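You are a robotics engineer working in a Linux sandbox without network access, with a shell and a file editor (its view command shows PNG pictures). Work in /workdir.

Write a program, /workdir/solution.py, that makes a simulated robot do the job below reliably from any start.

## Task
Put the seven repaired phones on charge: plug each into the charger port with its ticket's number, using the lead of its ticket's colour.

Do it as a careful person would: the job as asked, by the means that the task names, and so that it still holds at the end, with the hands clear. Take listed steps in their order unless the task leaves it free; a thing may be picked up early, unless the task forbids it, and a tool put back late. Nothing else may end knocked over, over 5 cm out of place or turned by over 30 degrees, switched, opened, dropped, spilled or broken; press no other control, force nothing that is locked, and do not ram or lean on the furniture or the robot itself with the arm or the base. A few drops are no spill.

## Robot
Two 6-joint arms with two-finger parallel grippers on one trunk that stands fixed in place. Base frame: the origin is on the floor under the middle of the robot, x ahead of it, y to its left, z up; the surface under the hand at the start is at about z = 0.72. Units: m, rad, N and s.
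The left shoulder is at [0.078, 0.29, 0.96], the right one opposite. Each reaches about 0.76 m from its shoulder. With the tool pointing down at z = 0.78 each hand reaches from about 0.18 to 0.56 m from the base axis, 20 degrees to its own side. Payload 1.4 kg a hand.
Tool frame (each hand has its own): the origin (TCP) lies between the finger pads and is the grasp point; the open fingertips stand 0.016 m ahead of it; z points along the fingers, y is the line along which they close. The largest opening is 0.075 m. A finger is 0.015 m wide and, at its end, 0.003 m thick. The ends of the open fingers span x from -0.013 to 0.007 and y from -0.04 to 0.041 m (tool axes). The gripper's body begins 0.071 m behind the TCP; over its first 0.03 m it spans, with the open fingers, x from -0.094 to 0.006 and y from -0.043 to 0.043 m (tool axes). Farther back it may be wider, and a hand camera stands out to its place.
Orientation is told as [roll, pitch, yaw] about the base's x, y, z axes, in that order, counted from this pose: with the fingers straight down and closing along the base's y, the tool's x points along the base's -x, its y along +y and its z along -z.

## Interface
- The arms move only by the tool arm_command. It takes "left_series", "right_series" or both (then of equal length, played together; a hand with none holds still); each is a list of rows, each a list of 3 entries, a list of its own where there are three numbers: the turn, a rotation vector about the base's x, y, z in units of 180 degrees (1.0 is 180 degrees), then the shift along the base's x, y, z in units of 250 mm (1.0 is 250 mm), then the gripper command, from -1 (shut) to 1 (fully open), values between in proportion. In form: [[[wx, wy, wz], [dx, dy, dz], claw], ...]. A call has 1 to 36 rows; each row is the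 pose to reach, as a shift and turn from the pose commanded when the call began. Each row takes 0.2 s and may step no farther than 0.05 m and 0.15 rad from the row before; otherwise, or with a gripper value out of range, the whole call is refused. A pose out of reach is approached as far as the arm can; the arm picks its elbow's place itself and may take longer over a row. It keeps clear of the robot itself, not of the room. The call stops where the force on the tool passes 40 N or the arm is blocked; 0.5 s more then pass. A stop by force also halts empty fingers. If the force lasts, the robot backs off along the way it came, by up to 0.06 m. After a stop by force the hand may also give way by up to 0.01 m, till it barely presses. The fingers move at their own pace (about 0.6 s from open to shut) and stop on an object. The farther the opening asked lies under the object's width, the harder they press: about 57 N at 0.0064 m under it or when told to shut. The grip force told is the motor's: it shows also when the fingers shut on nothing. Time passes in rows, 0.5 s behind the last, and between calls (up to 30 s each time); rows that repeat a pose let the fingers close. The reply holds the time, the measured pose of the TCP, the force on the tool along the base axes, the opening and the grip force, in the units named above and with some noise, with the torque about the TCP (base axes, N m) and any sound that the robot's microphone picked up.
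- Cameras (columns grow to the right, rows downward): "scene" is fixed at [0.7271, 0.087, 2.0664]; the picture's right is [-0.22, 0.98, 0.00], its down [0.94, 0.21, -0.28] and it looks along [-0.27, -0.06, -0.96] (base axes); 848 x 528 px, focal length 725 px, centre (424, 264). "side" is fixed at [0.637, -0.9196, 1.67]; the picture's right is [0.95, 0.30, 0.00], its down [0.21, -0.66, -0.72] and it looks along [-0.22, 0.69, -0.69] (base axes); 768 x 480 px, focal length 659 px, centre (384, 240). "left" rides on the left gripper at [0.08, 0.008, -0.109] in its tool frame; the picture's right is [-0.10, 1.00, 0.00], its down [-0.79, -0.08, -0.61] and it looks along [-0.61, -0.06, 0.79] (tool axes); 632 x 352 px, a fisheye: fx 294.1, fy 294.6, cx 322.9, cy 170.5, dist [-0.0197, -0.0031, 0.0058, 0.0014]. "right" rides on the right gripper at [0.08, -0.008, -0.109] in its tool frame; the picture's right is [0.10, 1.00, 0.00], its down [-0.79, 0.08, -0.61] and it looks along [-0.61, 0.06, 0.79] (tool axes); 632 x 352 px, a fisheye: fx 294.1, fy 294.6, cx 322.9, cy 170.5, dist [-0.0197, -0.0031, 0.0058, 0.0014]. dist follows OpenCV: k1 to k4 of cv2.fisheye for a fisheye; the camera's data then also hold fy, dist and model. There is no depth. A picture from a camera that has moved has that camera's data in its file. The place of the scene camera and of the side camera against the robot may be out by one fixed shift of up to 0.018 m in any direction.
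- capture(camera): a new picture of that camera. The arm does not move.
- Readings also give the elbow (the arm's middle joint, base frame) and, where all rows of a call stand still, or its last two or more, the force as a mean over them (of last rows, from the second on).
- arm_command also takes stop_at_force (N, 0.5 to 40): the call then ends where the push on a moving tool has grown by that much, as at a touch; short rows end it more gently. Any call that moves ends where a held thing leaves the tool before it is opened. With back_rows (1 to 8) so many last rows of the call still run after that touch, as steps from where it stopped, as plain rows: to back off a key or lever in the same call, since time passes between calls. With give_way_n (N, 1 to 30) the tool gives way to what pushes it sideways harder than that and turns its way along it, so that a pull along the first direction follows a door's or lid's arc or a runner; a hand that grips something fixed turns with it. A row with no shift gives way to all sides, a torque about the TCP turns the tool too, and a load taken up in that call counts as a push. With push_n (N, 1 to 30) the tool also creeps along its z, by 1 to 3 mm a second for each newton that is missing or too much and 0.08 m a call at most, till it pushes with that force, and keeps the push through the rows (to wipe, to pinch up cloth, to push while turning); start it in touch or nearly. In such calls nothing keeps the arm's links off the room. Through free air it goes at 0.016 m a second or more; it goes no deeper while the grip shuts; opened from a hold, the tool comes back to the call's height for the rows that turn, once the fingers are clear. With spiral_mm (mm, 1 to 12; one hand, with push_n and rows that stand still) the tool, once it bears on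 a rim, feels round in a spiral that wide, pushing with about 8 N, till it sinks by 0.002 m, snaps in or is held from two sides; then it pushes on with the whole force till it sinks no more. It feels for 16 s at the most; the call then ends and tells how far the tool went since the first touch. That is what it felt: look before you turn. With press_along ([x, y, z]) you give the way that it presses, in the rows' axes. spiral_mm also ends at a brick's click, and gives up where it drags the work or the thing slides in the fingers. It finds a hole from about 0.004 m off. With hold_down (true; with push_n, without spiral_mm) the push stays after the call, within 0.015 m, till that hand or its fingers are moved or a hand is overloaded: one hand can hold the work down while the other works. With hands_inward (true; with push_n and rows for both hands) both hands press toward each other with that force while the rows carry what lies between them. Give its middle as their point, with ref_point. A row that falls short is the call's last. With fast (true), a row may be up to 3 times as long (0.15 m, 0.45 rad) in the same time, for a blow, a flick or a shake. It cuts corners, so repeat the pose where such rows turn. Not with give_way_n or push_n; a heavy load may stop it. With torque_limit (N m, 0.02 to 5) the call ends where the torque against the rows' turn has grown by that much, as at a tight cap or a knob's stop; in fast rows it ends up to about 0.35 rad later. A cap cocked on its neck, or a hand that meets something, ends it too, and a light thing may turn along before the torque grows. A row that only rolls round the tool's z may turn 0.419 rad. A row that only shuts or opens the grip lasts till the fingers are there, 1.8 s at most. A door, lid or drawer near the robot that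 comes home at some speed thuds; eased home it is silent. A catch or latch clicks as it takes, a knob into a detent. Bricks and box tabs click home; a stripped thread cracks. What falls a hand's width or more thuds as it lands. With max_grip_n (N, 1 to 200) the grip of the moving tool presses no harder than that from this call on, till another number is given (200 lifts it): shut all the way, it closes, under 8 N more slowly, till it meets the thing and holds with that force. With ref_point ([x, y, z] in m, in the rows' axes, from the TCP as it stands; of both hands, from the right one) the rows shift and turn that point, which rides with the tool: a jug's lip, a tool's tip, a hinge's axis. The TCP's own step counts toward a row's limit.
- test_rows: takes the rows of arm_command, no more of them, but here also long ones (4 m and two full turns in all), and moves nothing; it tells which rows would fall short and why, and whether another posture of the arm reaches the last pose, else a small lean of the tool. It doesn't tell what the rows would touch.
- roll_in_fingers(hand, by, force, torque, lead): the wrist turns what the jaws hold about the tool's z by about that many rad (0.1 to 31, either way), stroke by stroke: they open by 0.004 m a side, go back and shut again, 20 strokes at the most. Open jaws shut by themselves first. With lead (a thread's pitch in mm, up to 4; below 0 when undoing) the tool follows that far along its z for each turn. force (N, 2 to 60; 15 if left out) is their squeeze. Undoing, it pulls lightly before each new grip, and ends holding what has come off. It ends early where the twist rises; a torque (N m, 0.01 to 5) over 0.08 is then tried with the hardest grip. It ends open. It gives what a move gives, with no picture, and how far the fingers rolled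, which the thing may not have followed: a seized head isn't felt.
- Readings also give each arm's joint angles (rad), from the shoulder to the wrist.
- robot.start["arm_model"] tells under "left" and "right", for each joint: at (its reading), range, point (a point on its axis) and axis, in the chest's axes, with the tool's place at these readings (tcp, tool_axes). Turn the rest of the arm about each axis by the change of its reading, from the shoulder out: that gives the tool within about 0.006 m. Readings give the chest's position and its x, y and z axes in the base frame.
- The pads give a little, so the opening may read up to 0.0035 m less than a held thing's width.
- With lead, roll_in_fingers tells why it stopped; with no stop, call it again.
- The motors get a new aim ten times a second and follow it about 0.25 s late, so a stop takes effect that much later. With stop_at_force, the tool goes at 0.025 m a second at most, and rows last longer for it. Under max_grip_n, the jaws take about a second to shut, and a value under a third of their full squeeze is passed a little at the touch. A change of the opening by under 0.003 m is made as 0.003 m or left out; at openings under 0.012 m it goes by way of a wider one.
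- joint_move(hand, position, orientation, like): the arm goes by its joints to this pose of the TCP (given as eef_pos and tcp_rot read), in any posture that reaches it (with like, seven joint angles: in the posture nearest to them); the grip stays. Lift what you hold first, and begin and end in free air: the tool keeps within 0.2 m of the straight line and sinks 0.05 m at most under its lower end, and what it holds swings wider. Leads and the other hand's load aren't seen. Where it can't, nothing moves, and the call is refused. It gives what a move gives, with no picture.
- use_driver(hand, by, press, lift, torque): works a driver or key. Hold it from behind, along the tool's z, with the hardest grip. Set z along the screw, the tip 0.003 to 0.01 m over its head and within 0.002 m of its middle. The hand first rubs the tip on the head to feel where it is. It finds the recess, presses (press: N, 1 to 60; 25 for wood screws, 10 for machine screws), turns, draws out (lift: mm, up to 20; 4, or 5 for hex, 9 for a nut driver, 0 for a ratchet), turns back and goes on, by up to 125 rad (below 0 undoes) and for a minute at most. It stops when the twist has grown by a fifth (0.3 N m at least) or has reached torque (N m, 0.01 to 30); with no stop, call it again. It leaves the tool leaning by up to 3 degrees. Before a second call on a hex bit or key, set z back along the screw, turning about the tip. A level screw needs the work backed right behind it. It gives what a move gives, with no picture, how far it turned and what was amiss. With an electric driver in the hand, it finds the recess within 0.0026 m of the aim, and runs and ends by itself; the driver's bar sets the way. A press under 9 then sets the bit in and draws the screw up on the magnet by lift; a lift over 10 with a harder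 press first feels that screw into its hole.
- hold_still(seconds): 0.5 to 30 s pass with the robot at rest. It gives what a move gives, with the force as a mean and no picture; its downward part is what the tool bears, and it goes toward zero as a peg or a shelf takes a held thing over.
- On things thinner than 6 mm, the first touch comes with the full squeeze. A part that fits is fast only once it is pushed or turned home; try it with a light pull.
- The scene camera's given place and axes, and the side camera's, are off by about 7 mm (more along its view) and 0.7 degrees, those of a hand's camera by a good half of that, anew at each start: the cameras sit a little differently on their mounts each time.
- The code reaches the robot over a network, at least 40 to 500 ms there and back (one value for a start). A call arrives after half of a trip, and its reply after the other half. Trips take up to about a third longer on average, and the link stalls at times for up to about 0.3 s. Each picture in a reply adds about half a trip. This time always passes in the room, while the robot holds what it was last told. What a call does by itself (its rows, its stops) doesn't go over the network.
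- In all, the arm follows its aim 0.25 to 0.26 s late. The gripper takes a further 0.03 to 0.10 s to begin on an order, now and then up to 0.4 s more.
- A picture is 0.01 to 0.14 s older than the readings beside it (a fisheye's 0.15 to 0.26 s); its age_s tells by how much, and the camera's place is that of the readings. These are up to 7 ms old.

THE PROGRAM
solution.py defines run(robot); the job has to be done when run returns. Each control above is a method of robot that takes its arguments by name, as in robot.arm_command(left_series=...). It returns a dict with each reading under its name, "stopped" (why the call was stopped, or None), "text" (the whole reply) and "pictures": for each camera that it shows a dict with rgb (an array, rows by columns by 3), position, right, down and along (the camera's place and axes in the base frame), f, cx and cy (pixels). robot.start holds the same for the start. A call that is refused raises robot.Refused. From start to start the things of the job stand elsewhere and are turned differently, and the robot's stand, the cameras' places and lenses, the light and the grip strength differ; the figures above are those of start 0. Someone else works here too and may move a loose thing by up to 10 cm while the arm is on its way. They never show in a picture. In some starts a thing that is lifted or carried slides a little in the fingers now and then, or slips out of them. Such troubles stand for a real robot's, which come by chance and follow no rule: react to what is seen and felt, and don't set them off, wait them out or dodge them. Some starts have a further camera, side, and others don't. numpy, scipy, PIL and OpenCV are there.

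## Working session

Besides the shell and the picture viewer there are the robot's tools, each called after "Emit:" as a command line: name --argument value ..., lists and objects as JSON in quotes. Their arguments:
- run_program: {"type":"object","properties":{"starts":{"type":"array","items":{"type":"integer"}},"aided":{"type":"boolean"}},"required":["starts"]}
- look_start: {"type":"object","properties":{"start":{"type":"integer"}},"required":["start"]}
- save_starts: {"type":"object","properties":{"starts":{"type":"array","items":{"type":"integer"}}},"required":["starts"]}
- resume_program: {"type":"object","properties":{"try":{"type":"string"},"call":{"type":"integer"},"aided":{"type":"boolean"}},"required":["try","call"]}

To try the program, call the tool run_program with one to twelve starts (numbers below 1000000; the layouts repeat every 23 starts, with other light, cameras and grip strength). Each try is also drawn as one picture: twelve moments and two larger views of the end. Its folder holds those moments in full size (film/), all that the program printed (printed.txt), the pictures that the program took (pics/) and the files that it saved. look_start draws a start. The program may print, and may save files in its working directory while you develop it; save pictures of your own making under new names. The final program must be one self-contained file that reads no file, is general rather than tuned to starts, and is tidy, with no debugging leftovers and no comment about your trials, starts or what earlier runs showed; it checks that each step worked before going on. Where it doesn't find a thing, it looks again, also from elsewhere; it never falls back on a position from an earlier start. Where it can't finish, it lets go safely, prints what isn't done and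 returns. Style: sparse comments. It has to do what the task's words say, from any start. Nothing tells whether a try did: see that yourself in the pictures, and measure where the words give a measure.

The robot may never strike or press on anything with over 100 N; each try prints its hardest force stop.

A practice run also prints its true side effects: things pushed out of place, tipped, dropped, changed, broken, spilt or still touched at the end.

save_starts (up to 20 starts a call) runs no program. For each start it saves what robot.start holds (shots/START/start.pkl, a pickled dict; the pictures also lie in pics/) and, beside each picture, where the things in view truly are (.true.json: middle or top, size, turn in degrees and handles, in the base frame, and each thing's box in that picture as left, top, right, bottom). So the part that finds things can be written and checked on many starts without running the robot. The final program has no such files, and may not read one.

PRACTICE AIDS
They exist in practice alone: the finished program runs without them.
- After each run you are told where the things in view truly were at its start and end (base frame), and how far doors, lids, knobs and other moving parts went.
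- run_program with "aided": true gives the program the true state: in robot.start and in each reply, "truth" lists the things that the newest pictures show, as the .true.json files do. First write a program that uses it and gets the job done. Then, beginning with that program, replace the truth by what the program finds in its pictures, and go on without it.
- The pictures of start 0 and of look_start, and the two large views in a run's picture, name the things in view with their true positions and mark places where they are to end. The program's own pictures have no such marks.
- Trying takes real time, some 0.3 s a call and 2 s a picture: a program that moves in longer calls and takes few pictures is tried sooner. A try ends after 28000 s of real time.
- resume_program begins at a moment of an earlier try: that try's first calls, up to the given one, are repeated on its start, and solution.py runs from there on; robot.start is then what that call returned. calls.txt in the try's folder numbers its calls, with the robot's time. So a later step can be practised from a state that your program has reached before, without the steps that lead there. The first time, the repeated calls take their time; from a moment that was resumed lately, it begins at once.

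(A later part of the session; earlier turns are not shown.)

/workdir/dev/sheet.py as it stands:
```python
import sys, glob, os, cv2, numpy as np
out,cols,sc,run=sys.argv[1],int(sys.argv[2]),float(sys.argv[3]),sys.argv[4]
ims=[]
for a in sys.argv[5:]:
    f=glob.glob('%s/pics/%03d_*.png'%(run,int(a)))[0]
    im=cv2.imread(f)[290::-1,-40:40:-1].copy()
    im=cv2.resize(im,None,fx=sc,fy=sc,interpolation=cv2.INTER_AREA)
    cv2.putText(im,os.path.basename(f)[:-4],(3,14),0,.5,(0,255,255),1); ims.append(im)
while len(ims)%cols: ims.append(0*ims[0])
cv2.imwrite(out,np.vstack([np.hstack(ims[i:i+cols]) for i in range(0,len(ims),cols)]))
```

View /workdir/v/c.png

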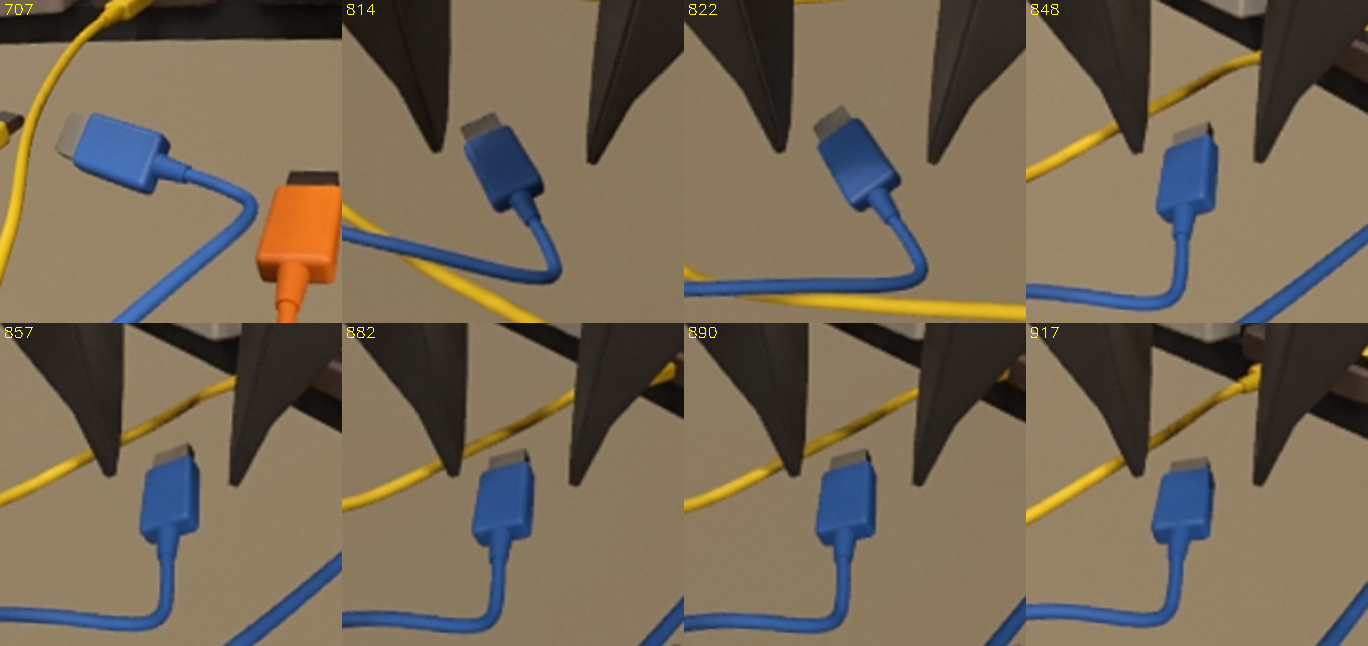

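View /workdir/v/a.png

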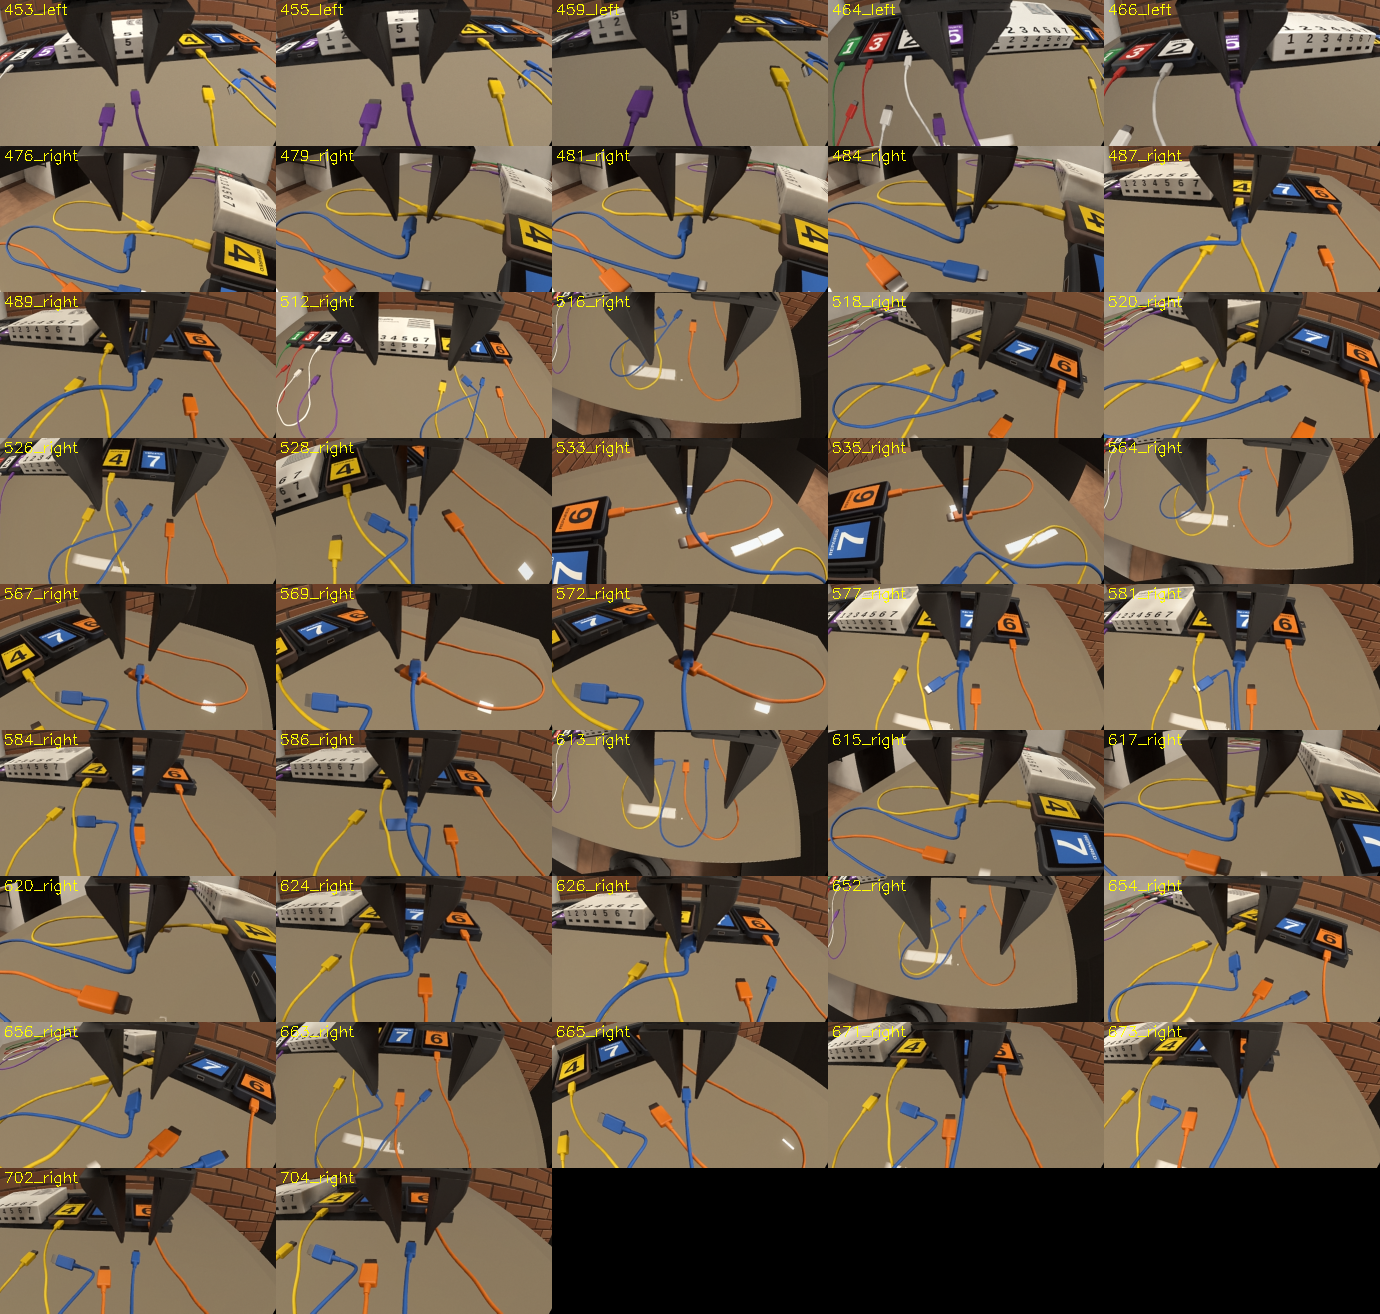

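```bash
cd /workdir && cat dev/res2_main.py dev/build.sh src/z_main.py; python3 - <<'E'
import glob,os
calls=[l.split() for l in open('/workdir/runs/041_start3001/calls.txt')]
caps=[c for c in calls if c[3]=='capture']
pics=sorted((int(os.path.basename(f).split('_')[0]),os.path.basename(f)) for f in glob.glob('/workdir/runs/041_start3001/pics/*.png'))[4:]
print(len(caps),len(pics))
for c,p in zip(caps,pics):
    if 325<p[0]<530 or 800<p[0]<815: print(p[1][:-4],c[0],c[1],end=' | ')
E
python3 dev/sheet.py v/a.png 5 0.5 runs/041_start3001 305 307 309 312 318 320 330 332 335 342 344 365 367 373 375 392 394 399 403 405 408 414 418 421 423 442 444 446 448 450; grep -n "#D" src/g_job.py | cut -c1-170
```

```text
START, SEATED, ASKEW, TURNS = 1012, [(c,1) for c in COLOURS]+[('yellow',0),('purple',0),('blue',0)], [], 8
def run(robot):
    import pickle
    robot.start = pickle.load(open('/workdir/shots/%d/start.pkl' % START, 'rb'))
    job = Job(robot)
    reply = robot.hold_still(seconds=0.5)
    for arm in job.arms:
        arm.read(reply); arm.commanded = arm.reading
    for arm in job.arms:
        arm.play([arm.chain.inverse(shifted(arm.reading, Z * max(0, 0.9 - arm.reading[2, 3])), arm.joints)[0]])
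    job.locate_rack()
    b = job.bench
    for slot, (c, n) in enumerate(zip('green red white purple yellow blue orange'.split(), (1, 3, 2, 5, 4, 7, 6))):
        b.assign((c, WIDE), charger_port(n)); b.assign((c, NARROW), phone_port(slot))
    for c, k in SEATED:
        b.seated.add((c, KINDS[k]))
    for c, k in ASKEW:
        job.askew[c, KINDS[k]] = 1
    job.note_leads(job.look_round())
    job.setbacks['white'] = 5
    for _ in range(TURNS):
        job.take_turn(['white'])
        if ('white', WIDE) in b.seated: break
    job.inspect()
#!/bin/bash
# build.sh [main file]
set -e
cd /workdir; cat src/[a-y]_*.py ${1:-src/z_main.py} dev/tail.py > /tmp/sol.py; python3 -c "
import runpy; assert 'run' in runpy.run_path('/tmp/sol.py')"; python3 -m pyflakes /tmp/sol.py 2>/dev/null | grep -i undefined || true; cp /tmp/sol.py solution.py; echo built


def run(robot):
    job = Job(robot)
    try:
        job.work()
    except (Trouble, robot.Refused) as trouble:
        print('Stopped early: %s.' % trouble)
        with suppress(robot.Refused):
            job.recover()
    for colour, kind in itertools.product(COLOURS, KINDS):
        if (colour, kind) not in job.bench.seated:
            print('Not done: the %s plug of the %s lead is not in its port.' % (kind.name, colour))
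296 296
330_right 286 696.9 | 332_right 288 698.9 | 335_right 291 704.0 | 342_right 297 727.2 | 344_right 299 730.1 | 351_right 305 745.6 | 353_right 307 746.6 | 355_right 309 748.4 | 357_right 311 749.5 | 365_left 319 771.5 | 367_left 321 775.1 | 373_left 326 785.5 | 375_left 328 788.3 | 381_left 334 799.9 | 383_left 336 802.8 | 385_left 338 806.8 | 387_left 340 809.7 | 389_left 342 813.7 | 392_right 345 819.6 | 394_right 347 822.5 | 396_right 349 826.8 | 399_right 351 829.7 | 401_right 353 833.7 | 403_right 355 847.5 | 405_right 357 849.4 | 408_right 360 854.7 | 414_right 365 876.6 | 418_right 369 895.4 | 421_right 372 898.4 | 423_right 374 901.2 | 430_left 381 916.9 | 432_left 383 919.8 | 435_left 385 923.9 | 437_left 387 926.7 | 439_left 389 930.8 | 442_right 392 936.6 | 444_right 394 939.5 | 446_right 396 943.5 | 448_right 398 946.4 | 450_right 400 950.5 | 453_left 403 966.8 | 455_left 405 968.5 | 459_left 408 974.0 | 464_left 413 995.4 | 466_left 415 998.5 | 476_right 425 1024.8 | 479_right 427 1026.5 | 481_right 429 1027.6 | 484_right 432 1032.7 | 487_right 435 1039.2 | 489_right 437 1042.1 | 496_left 444 1056.6 | 498_left 446 1059.5 | 500_left 448 1063.5 | 502_left 450 1066.4 | 504_left 452 1070.5 | 507_right 455 1076.3 | 509_right 457 1079.2 | 512_right 459 1083.2 | 514_right 461 1086.1 | 516_right 463 1090.1 | 518_right 465 1102.2 | 520_right 467 1105.2 | 526_right 473 1116.8 | 528_right 475 1120.4 | 810_right 748 1744.7 | 812_right 750 1750.1 | 814_right 752 1752.0 | 50:            self.tracked = fit.matched, fit.share, gap(fit.pose, expected) * 1e3  #D
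60:            note('lost', *self.tracked)  #D
65:        note('look', arm.side, *self.tracked, view=view, arm=arm)  #D
99:                note('rack', fit.matched, fit.share)  #D
122:        note('tickets', [(t.colour, int(t.number)) for t in tickets], 'rack', self.calibration.rack[:2, 3])  #D
188:            note('plug', colour, plug.kind.name, plug.pose[:2, 3], np.degrees(heading(plug.pose)), plug.misfit, plug.seen, len(places))  #D
212:        note('seat', key[0], key[1].name, gap(plug.pose, home)[3:], plug.misfit, plug.seen)  #D
262:        note('== pick', colour, kind.name, arm.side, grip.lean, grip.backwards, True, grip.twist)  #D
286:                note('upright')  #D
287:        note('close', plug.misfit, reverse.misfit, plug.seen, view.crossed(plug, view.share[colour]), 'crossed', view.crossed(plug, view.leads))  #D
297:        sag = arm.force[2], round((arm.commanded - arm.reading)[2, 3] * 2e3, 1)  #D
299:        note('down', gap(arm.pose, grip_pose(thing.pose, thing.kind, grip)) * 1e3, 'F', arm.force[2], 'sag', sag)  #D
301:        note('width', arm.opening * 1e3)  #D
310:        note('above', gap(arm.pose, above) * 1e3)  #D
312:        note('light', arm.opening * 1e3)  #D
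318:            note('stroked', gap(arm.pose, tool) * 1e3, arm.opening * 1e3, arm.force)  #D
322:        note('width', arm.opening * 1e3)  #D
335:        note('held', height * 1e3, inset * 1e3, gap(plug.pose, guess)[3:], plug.misfit, plug.seen, arm.overreach * 1e3)  #D
371:        note('== cable', colour, kind.name, arm.side, grip.lean, grip.backwards, strand.pose[:2, 3], strand.distance, len(strands))  #D
390:        note('== press', key[0], kind.name, out)  #D
398:        note('width', arm.opening * 1e3)  #D
436:                note('unseen')  #D
446:            note('landed', side * ends, aside, np.degrees(heading(landed)), landed[0, 3], bench.room(key, 1), bench.room(key, -1), 'curled' * int(curled))  #D
466:                if area: note('in lane', other, area)  #D
485:        note('put', spot[:2, 3], np.degrees(heading(spot)))  #D
498:        note('tip', side)  #D
523:        note('hold', arm.opening, gap(plug.pose, guess)[3:], plug.misfit, plug.seen, gap(tilted.pose, guess)[3:], 'pitch', np.degrees(tilt), tilted.misfit)  #D
631:        note('hand', apply(inv(bench.loose[ends[0]].pose), bench.loose[ends[1]].pose[:3, 3]))  #D
660:                note('== dragged', other, other)  #D
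691:        note('#### turn', colour, lane, self.setbacks[colour], loose and [(c[0], round(float(y), 2)) for c, y in self.bench.whole[1]])  #D
696:            note('!! TROUBLE', colour, '-', trouble)  #D
714:                note('== unseated', key[0], key[1].name, outs)  #D
```

View /workdir/v/a.png

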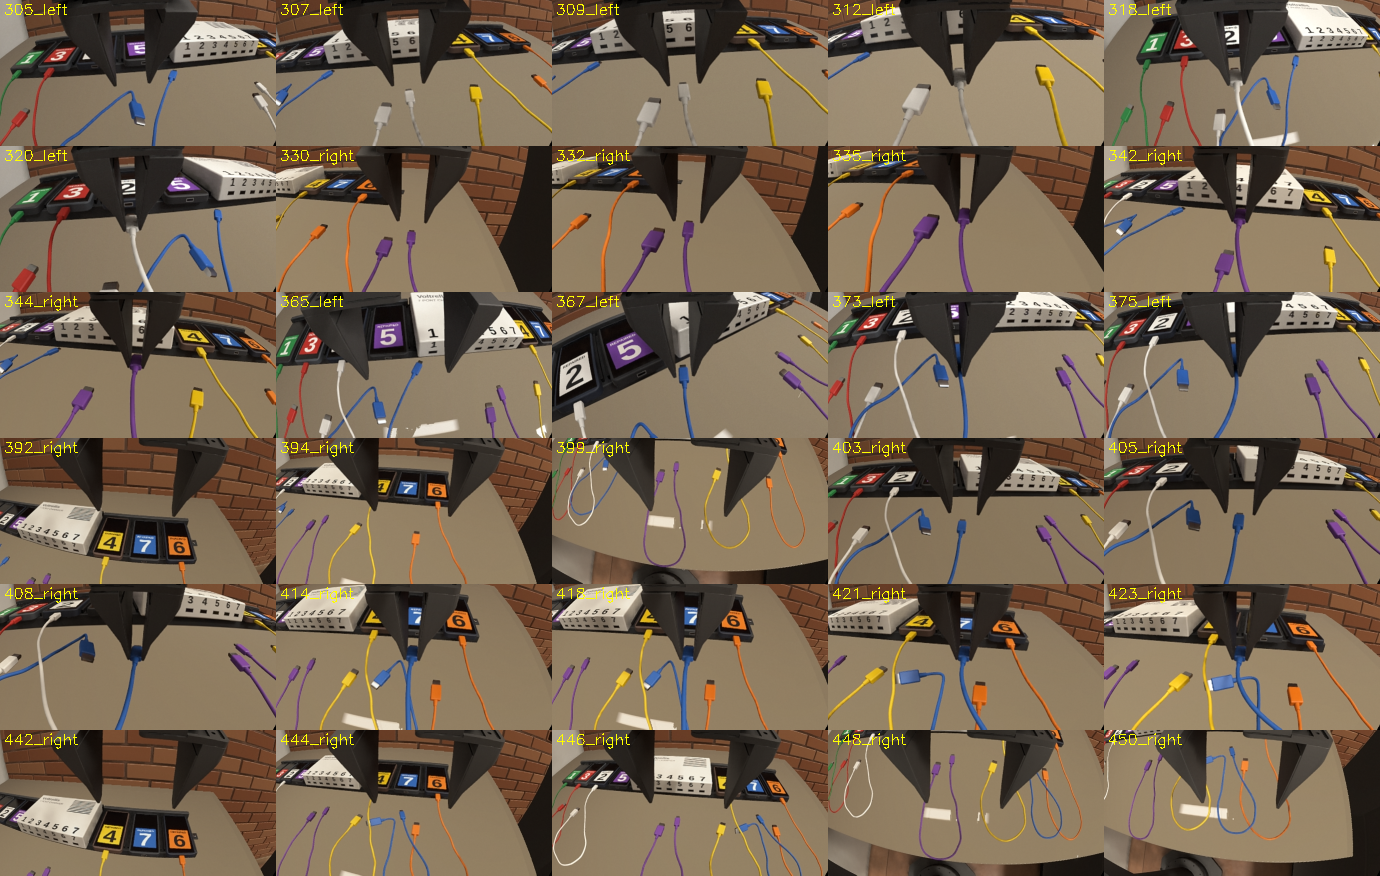

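```bash
cd /workdir && python3 dev/sheet.py v/a.png 5 0.5 runs/041_start3001 36 39 43 50 52 121 152 155 159 161 164 172 174 180 183 185 187 189 191 228 239 241 244 250 252 284 286 291 297 299; python3 - <<'E'
import glob,os
calls=[l.split() for l in open('/workdir/runs/041_start3001/calls.txt')]
caps=[c for c in calls if c[3]=='capture']
pics=sorted((int(os.path.basename(f).split('_')[0]),os.path.basename(f)) for f in glob.glob('/workdir/runs/041_start3001/pics/*.png'))[4:]
for c,p in zip(caps,pics):
    if 150<p[0]<325: print(p[1][:-4],c[0],c[1],end=' | ')
E
ls shots | tr '\n' ' ' | tail -c 300; sed -n 1241,1446p solution.py
```

```text
152_left 123 303.9 | 155_left 125 305.8 | 159_left 129 312.9 | 161_left 131 314.9 | 164_left 134 320.1 | 172_left 140 342.0 | 174_left 142 344.9 | 180_left 148 356.6 | 183_left 150 359.7 | 185_left 152 362.6 | 187_left 154 366.6 | 189_left 156 369.4 | 191_left 158 373.6 | 195_right 161 379.6 | 197_right 163 382.5 | 199_right 165 386.5 | 201_right 167 389.4 | 203_right 169 393.5 | 206_right 171 409.0 | 208_right 173 411.1 | 211_right 176 417.0 | 218_right 182 439.1 | 220_right 184 441.9 | 228_left 191 458.2 | 231_right 194 469.5 | 233_right 196 472.5 | 239_left 201 487.5 | 241_left 203 489.2 | 244_left 206 494.5 | 250_left 211 514.7 | 252_left 213 518.0 | 263_right 223 543.0 | 265_right 225 544.8 | 268_right 228 550.1 | 275_right 234 572.6 | 277_right 236 575.5 | 284_left 243 592.9 | 286_left 245 595.9 | 291_left 249 602.8 | 297_left 255 624.6 | 299_left 257 627.5 | 305_left 262 635.3 | 307_left 264 639.7 | 309_left 266 641.6 | 312_left 269 647.1 | 318_left 274 669.1 | 320_left 276 672.3 | 0 1 10 1012 11 12 13 14 15 16 17 18 19 2 20 21 22 3 4 5 6 7 8 9 94 # ---------------------------------------------------------------- looking and moving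 about

LOOKOUTS = ((-0.07, 0.25, 0.21, 25), (-0.19, 0.30, 0.17, 15), (-0.19, 0.09, 0.17, 15))
FURTHER_LOOKOUTS = ((-0.12, 0.04, 0.15, 0), (-0.12, 0.18, 0.15, 0), (-0.12, 0.33, 0.15, 0),
                    (-0.2, 0.33, 0.2, -12), (-0.2, 0.1, 0.2, -12))
PARKING = {'left': 0.47, 'right': -0.43}
SEATED_WITHIN = 4 * MM


class Observer:
    """Moves the hands about and keeps the bench up to date with what their cameras show."""

    def __init__(self, robot):
        self.calibration = Calibration()
        self.arms = [Arm(robot, side, self.calibration) for side in SIDES]
        self.bench = Bench(self.arms)
        self.edges, self.disturbed = rack_edges([0] * 7), False

    def make_way(self, arm):
        """Parks the other hand, after raising it as straight as its arm allows."""
        for other in 2 * [other for other in self.arms if other is not arm]:
            park = hand(0.26, self.calibration.rack[1, 3] + PARKING[other.side], 0.98, lean=10)
            if norm(gap(park, other.reading)[3:]) > 0.03:
                raised = shifted(other.reading, Z * max(0, 0.86 - other.reading[2, 3]))
                way = [other.chain.inverse(nudged(raised, share * gap(park, raised))) for share in (0, 0.1, 0.2, 0.4, 1)]
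                aims = [joints for joints, miss in way if miss < 1e-3 and other.chain.room(joints) > 0]
                other.play(aims[:1] + [way[-1][0]], 0.04, rest=0)

    def follow(self, arm, route, goal, **pace):
        """To the goal by way of the route, as far as that is within reach and clear of the robot's body."""
        route = [shifted(pose, X * np.clip(-arm.body_gap(pose, arm.solve(pose)[0]), 0, 0.15)) for pose in route]
        arm.move(*(pose for pose in route if arm.solve(pose)[1] > 0), goal, **pace)

    def travel(self, arm, goal, height=TRAVEL_HEIGHT, **pace):
        start, end = (shifted(pose, Z * max(0, height - pose[2, 3])) for pose in (arm.pose, goal))
        way = gap(end, start)
        shares = np.linspace(0, 1, 7) if norm(way[3:5]) > 0.03 else []
        self.follow(arm, [nudged(start, share * way) for share in shares], goal, **pace)

    def track(self, arm, rgb, hidden):
        """Corrects the hand's pose by the rack's edges in its picture; tells whether they were found."""
        expected, bare = self.calibration.tool(arm) @ arm.mount, np.ones(len(self.edges.points), bool)
        for key in self.bench.seated:
            bare &= norm(self.edges.points - self.bench.ports[key], axis=1) > 0.015
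        edges = Edges(*(column[bare] for column in self.edges))
        for spread, reach in (((0.008, 0.003), 6), ((0.03, 0.01), 16)):
            fit = track_rack(arm.lens, grey_of(rgb), expected, edges, hidden, spread, reach)
            if fit.share > 0.5:
                self.calibration.update(arm, fit)
                arm.correction = gap(fit.pose @ inv(arm.mount), self.calibration.tool(arm))
                return True
        return False

    def look(self, arm):
        rgb, fingers = arm.picture(), finger_mask(arm.lens, arm.mount, arm.opening)
        if not self.track(arm, rgb, grown(fingers, 3)):
            arm.play([])
            rgb = arm.picture()
            self.track(arm, rgb, grown(fingers, 3))
        view = View(arm.lens, rgb, arm.pose @ arm.mount, fingers)
        return view

    def look_from(self, arm, x, y, z, lean):
        """A view from about there, or from as near as the arm gets."""
        self.make_way(arm)
        y = np.clip(y, arm.range[0] + 0.02, arm.range[1] - 0.02)
        poses = [hand(x + ahead, y, z, lean=lean) for ahead in np.arange(0, 0.15, 0.02)]
        arm.set_jaws(FULL_OPENING)
        with suppress(Trouble):
            self.travel(arm, next(filter(arm.can_reach, poses), poses[0]))
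        return self.look(arm)

    def look_out(self, arm, lookout):
        x, y, z, lean = lookout
        return self.look_from(arm, x, 0.03 + SIDES[arm.side] * y, z, lean)

    def arm_for(self, y):
        return self.arms[bool(y + self.calibration.rack[1, 3] < 0)]

    def look_at_bights(self, y):
        return self.look_from(self.arm_for(y), -0.24, y, 0.17, -15)

    def look_down_on(self, point):
        return self.look_from(self.arm_for(point[1]), min(point[0], 0) - 0.04, point[1], 0.11, 0)

    def locate_rack(self):
        for arm in self.arms:
            for x, y, z in ((0.38, 0.19, 0.93), (0.33, 0.12, 0.97), (0.43, 0.26, 0.95)):
                arm.play([arm.chain.inverse(hand(x, y * SIDES[arm.side], z))[0]])
                grey = grey_of(arm.picture())
                arm.find_mount()
                hidden = grown(finger_mask(arm.lens, arm.mount, arm.opening), 3)
                fit = find_rack(arm.lens, grey, arm.reading @ arm.mount, self.edges, hidden)
                if fit.matched > 100 and fit.share > 0.65:
                    self.calibration.update(arm, fit)
                    break
            else:
                raise Trouble('the rack was not found')

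    def look_round(self):
        views = []
        for arm in self.arms:
            views += [self.look_out(arm, lookout) for lookout in LOOKOUTS]
            views += [self.look_at_bights(y) for y in (0.12, 0.33, -0.08, -0.28) if self.arm_for(y) is arm]
        return views

    def survey(self):
        views, tickets = self.look_round(), []
        for arm in self.arms:
            arm.find_mount()
        for slot in range(7):
            ticket = self.read_ticket(slot, views, tickets)
            tickets.append(ticket)
            self.bench.assign((ticket.colour, WIDE), charger_port(ticket.number))
            self.bench.assign((ticket.colour, NARROW), phone_port(slot))
        self.edges = rack_edges([ticket.skew for ticket in tickets])
        self.note_leads(views)

    def note_leads(self, views):
        """Updates how all leads lie, and searches for the plugs of loose leads that the views don't show."""
        bench, missing = self.bench, []
        for colour in COLOURS:
            seen, keys = self.note_plugs(colour, views), bench.loose_keys(colour)
            if len(keys) == 2:
                bench.traces[colour] = trace(colour, views)
                missing += [key for key in keys if key[1] not in seen]
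        for key in missing:
            if key not in bench.loose:
                bench.guess(key, bench.place(twin(key)))
        for key in missing:
            self.search(key, 4)
        self.disturbed = False

    def read_ticket(self, slot, views, others):
        for x, z in ((-0.04, 0.15), (-0.08, 0.12), (-0.02, 0.19), (None, None)):
            readings = [ticket for ticket in (read_ticket(view, slot) for view in views) if ticket and all(
                ticket.colour != other.colour and ticket.number != other.number for other in others)]
            if readings:
                return max(readings, key=lambda ticket: ticket.clarity)
            if x is not None:
                views = [self.look_from(self.arm_for(PHONE_Y[slot]), x, PHONE_Y[slot], z, WORKING_LEAN)]
        raise Trouble('a ticket could not be read')

    def sightings(self, colour, views):
        """The places where something like a loose plug of this colour shows, each with its fits and their weights."""
        bench, places = self.bench, []
        taken = [seated_pose(bench.ports[key], key[1])[:3, 3] for key in bench.seated if key[0] == colour]
        taken += [(arm.pose @ arm.held.pose)[:3, 3] for arm in self.arms if arm.held]
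        for view in views:
            for fits in view.plugs(colour):
                best = min(fits, key=lambda plug: plug.misfit)
                point = best.pose[:3, 3]
                ray = view.pose[:3, 3] - point
                if (best.seen < 0.45 or ray[2] < 0.33 * norm(ray)
                        or any(norm(np.cross(seat - point, ray)) < 0.022 * norm(ray) for seat in taken)
                        or colour == 'white' and (ray[2] < 0.5 * norm(ray) or apply(self.calibration.rack, point)[0] < BODY_FRONT)):
                    continue
                place = next((place for place in places if norm(place[0][1][0].pose[:3, 3] - point) < 0.015), None)
                if place is None:
                    places.append(place := [])
                place.append((best.seen / (ray @ ray), fits))
        return places

    def note_plugs(self, colour, views, leeway=0.04, reach=np.inf):
        """Updates where this lead's loose plugs lie; tells the kinds that were seen.

        A poor fit, as of a tilted plug, counts only within `leeway` of where that plug last was,
        and a good one within `reach`."""
        keys = [key for key in self.bench.loose_keys(colour) if not any(arm.held and arm.held[:2] == key for arm in self.arms)]
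        places = self.sightings(colour, views) if keys else []
        merit, best = np.zeros((len(places), len(keys))), {}
        for (i, place), (k, key) in itertools.product(enumerate(places), enumerate(keys)):
            fits = [(weight * np.exp(-10 * fits[key[1] is NARROW].misfit), fits[key[1] is NARROW]) for weight, fits in place]
            best[i, k] = plug = max(fits, key=lambda fit: fit[0])[1]
            moved = norm(plug.pose[:2, 3] - self.bench.place(key))
            if plug.misfit < (0.55 if moved < leeway else 0.2) and moved < reach:
                merit[i, k] = sum(fit[0] for fit in fits) * (1 + closeness(moved, 0.03))
        seen = [best[pair] for pair in zip(*linear_sum_assignment(-merit)) if merit[pair] > 0]
        for plug in seen:
            self.bench.loose[plug[:2]] = plug
        return [plug.kind for plug in seen]

    def search(self, key, looks):
        """Looks for a plug from more and more places, the nearest first; tells whether it was found."""
        (colour, kind), last = key, self.bench.place(key)
        lookouts = sorted(itertools.product(self.arms, LOOKOUTS + FURTHER_LOOKOUTS),
                          key=lambda item: abs(SIDES[item[0].side] * item[1][1] - last[1]))
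        views = [self.look_down_on(last)]
        for arm, lookout in lookouts[:looks]:
            if kind in self.note_plugs(colour, views[-1:]):
                return True
            views.append(self.look_out(arm, lookout))
        return kind in self.note_plugs(colour, views, leeway=0.3)

    def how_far_out(self, view, key):
        """How far a plug stands out from its seat, with its phone if that was drawn along; infinite if it isn't there."""
        home = seated_pose(self.bench.ports[key], key[1])
        fit = lambda back: view.fit_plug(*key, shifted(home, -X * back), ((X * MM,), ()), close=True)
        good = lambda plug: plug.misfit < 0.35 and plug.seen > 0.35
        plug = fit(0)
        if not good(plug) or home[0, 3] - plug.pose[0, 3] > SEATED_WITHIN:
            backs = np.arange(0, 0.045 if key[1] is NARROW else 0.015, 0.009)
            plug = min(map(fit, backs), key=lambda plug: (not good(plug), plug.misfit))
        return home[0, 3] - plug.pose[0, 3] if good(plug) else np.inf
```

View /workdir/v/a.png

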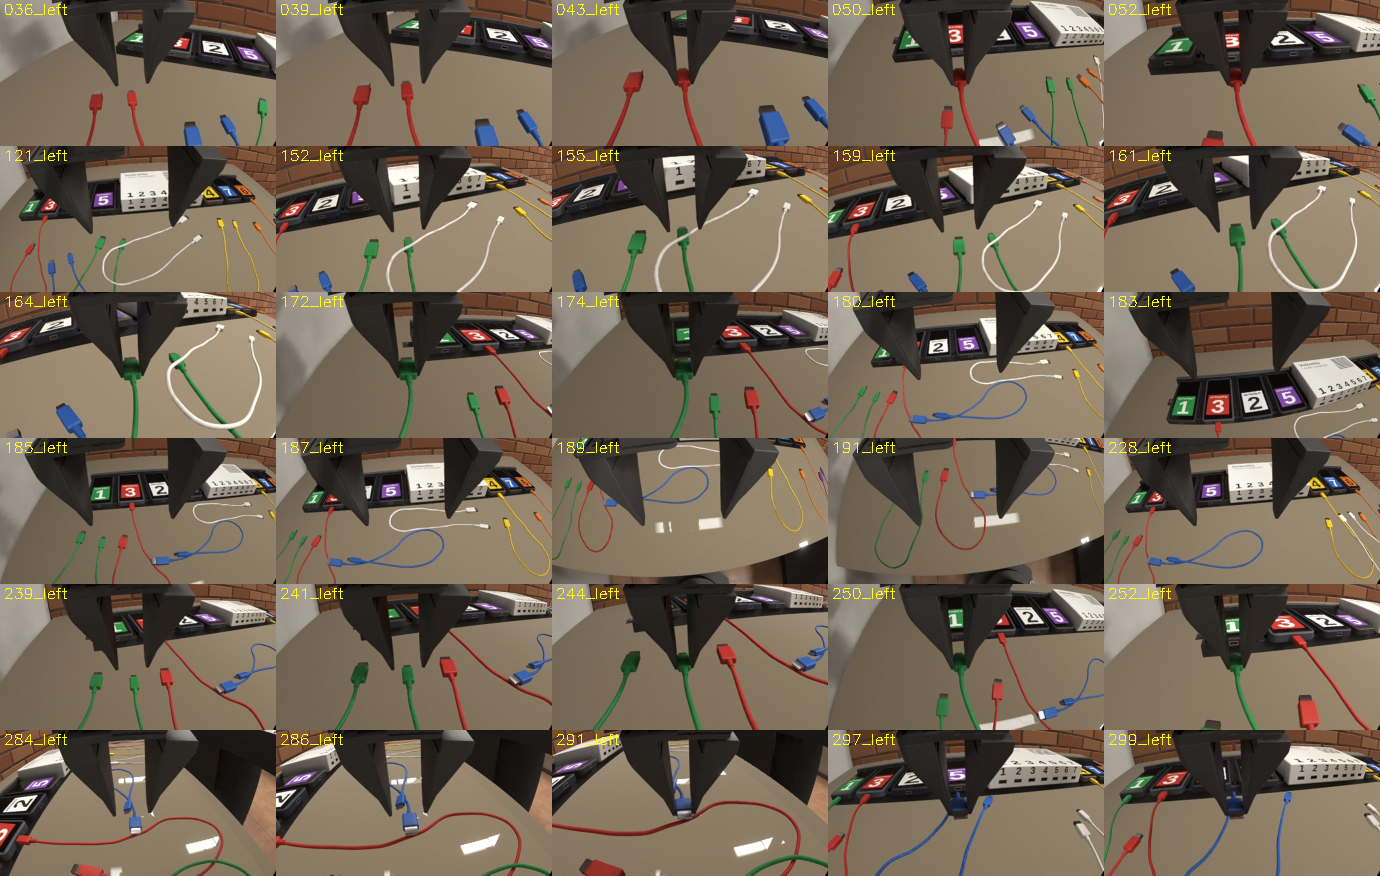

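Emit:
save_starts --starts '[3001]'

```text
shots/3001: start.pkl, pics/000_scene.true.json, pics/000_right.true.json, pics/000_left.true.json, pics/000_side.true.json
```

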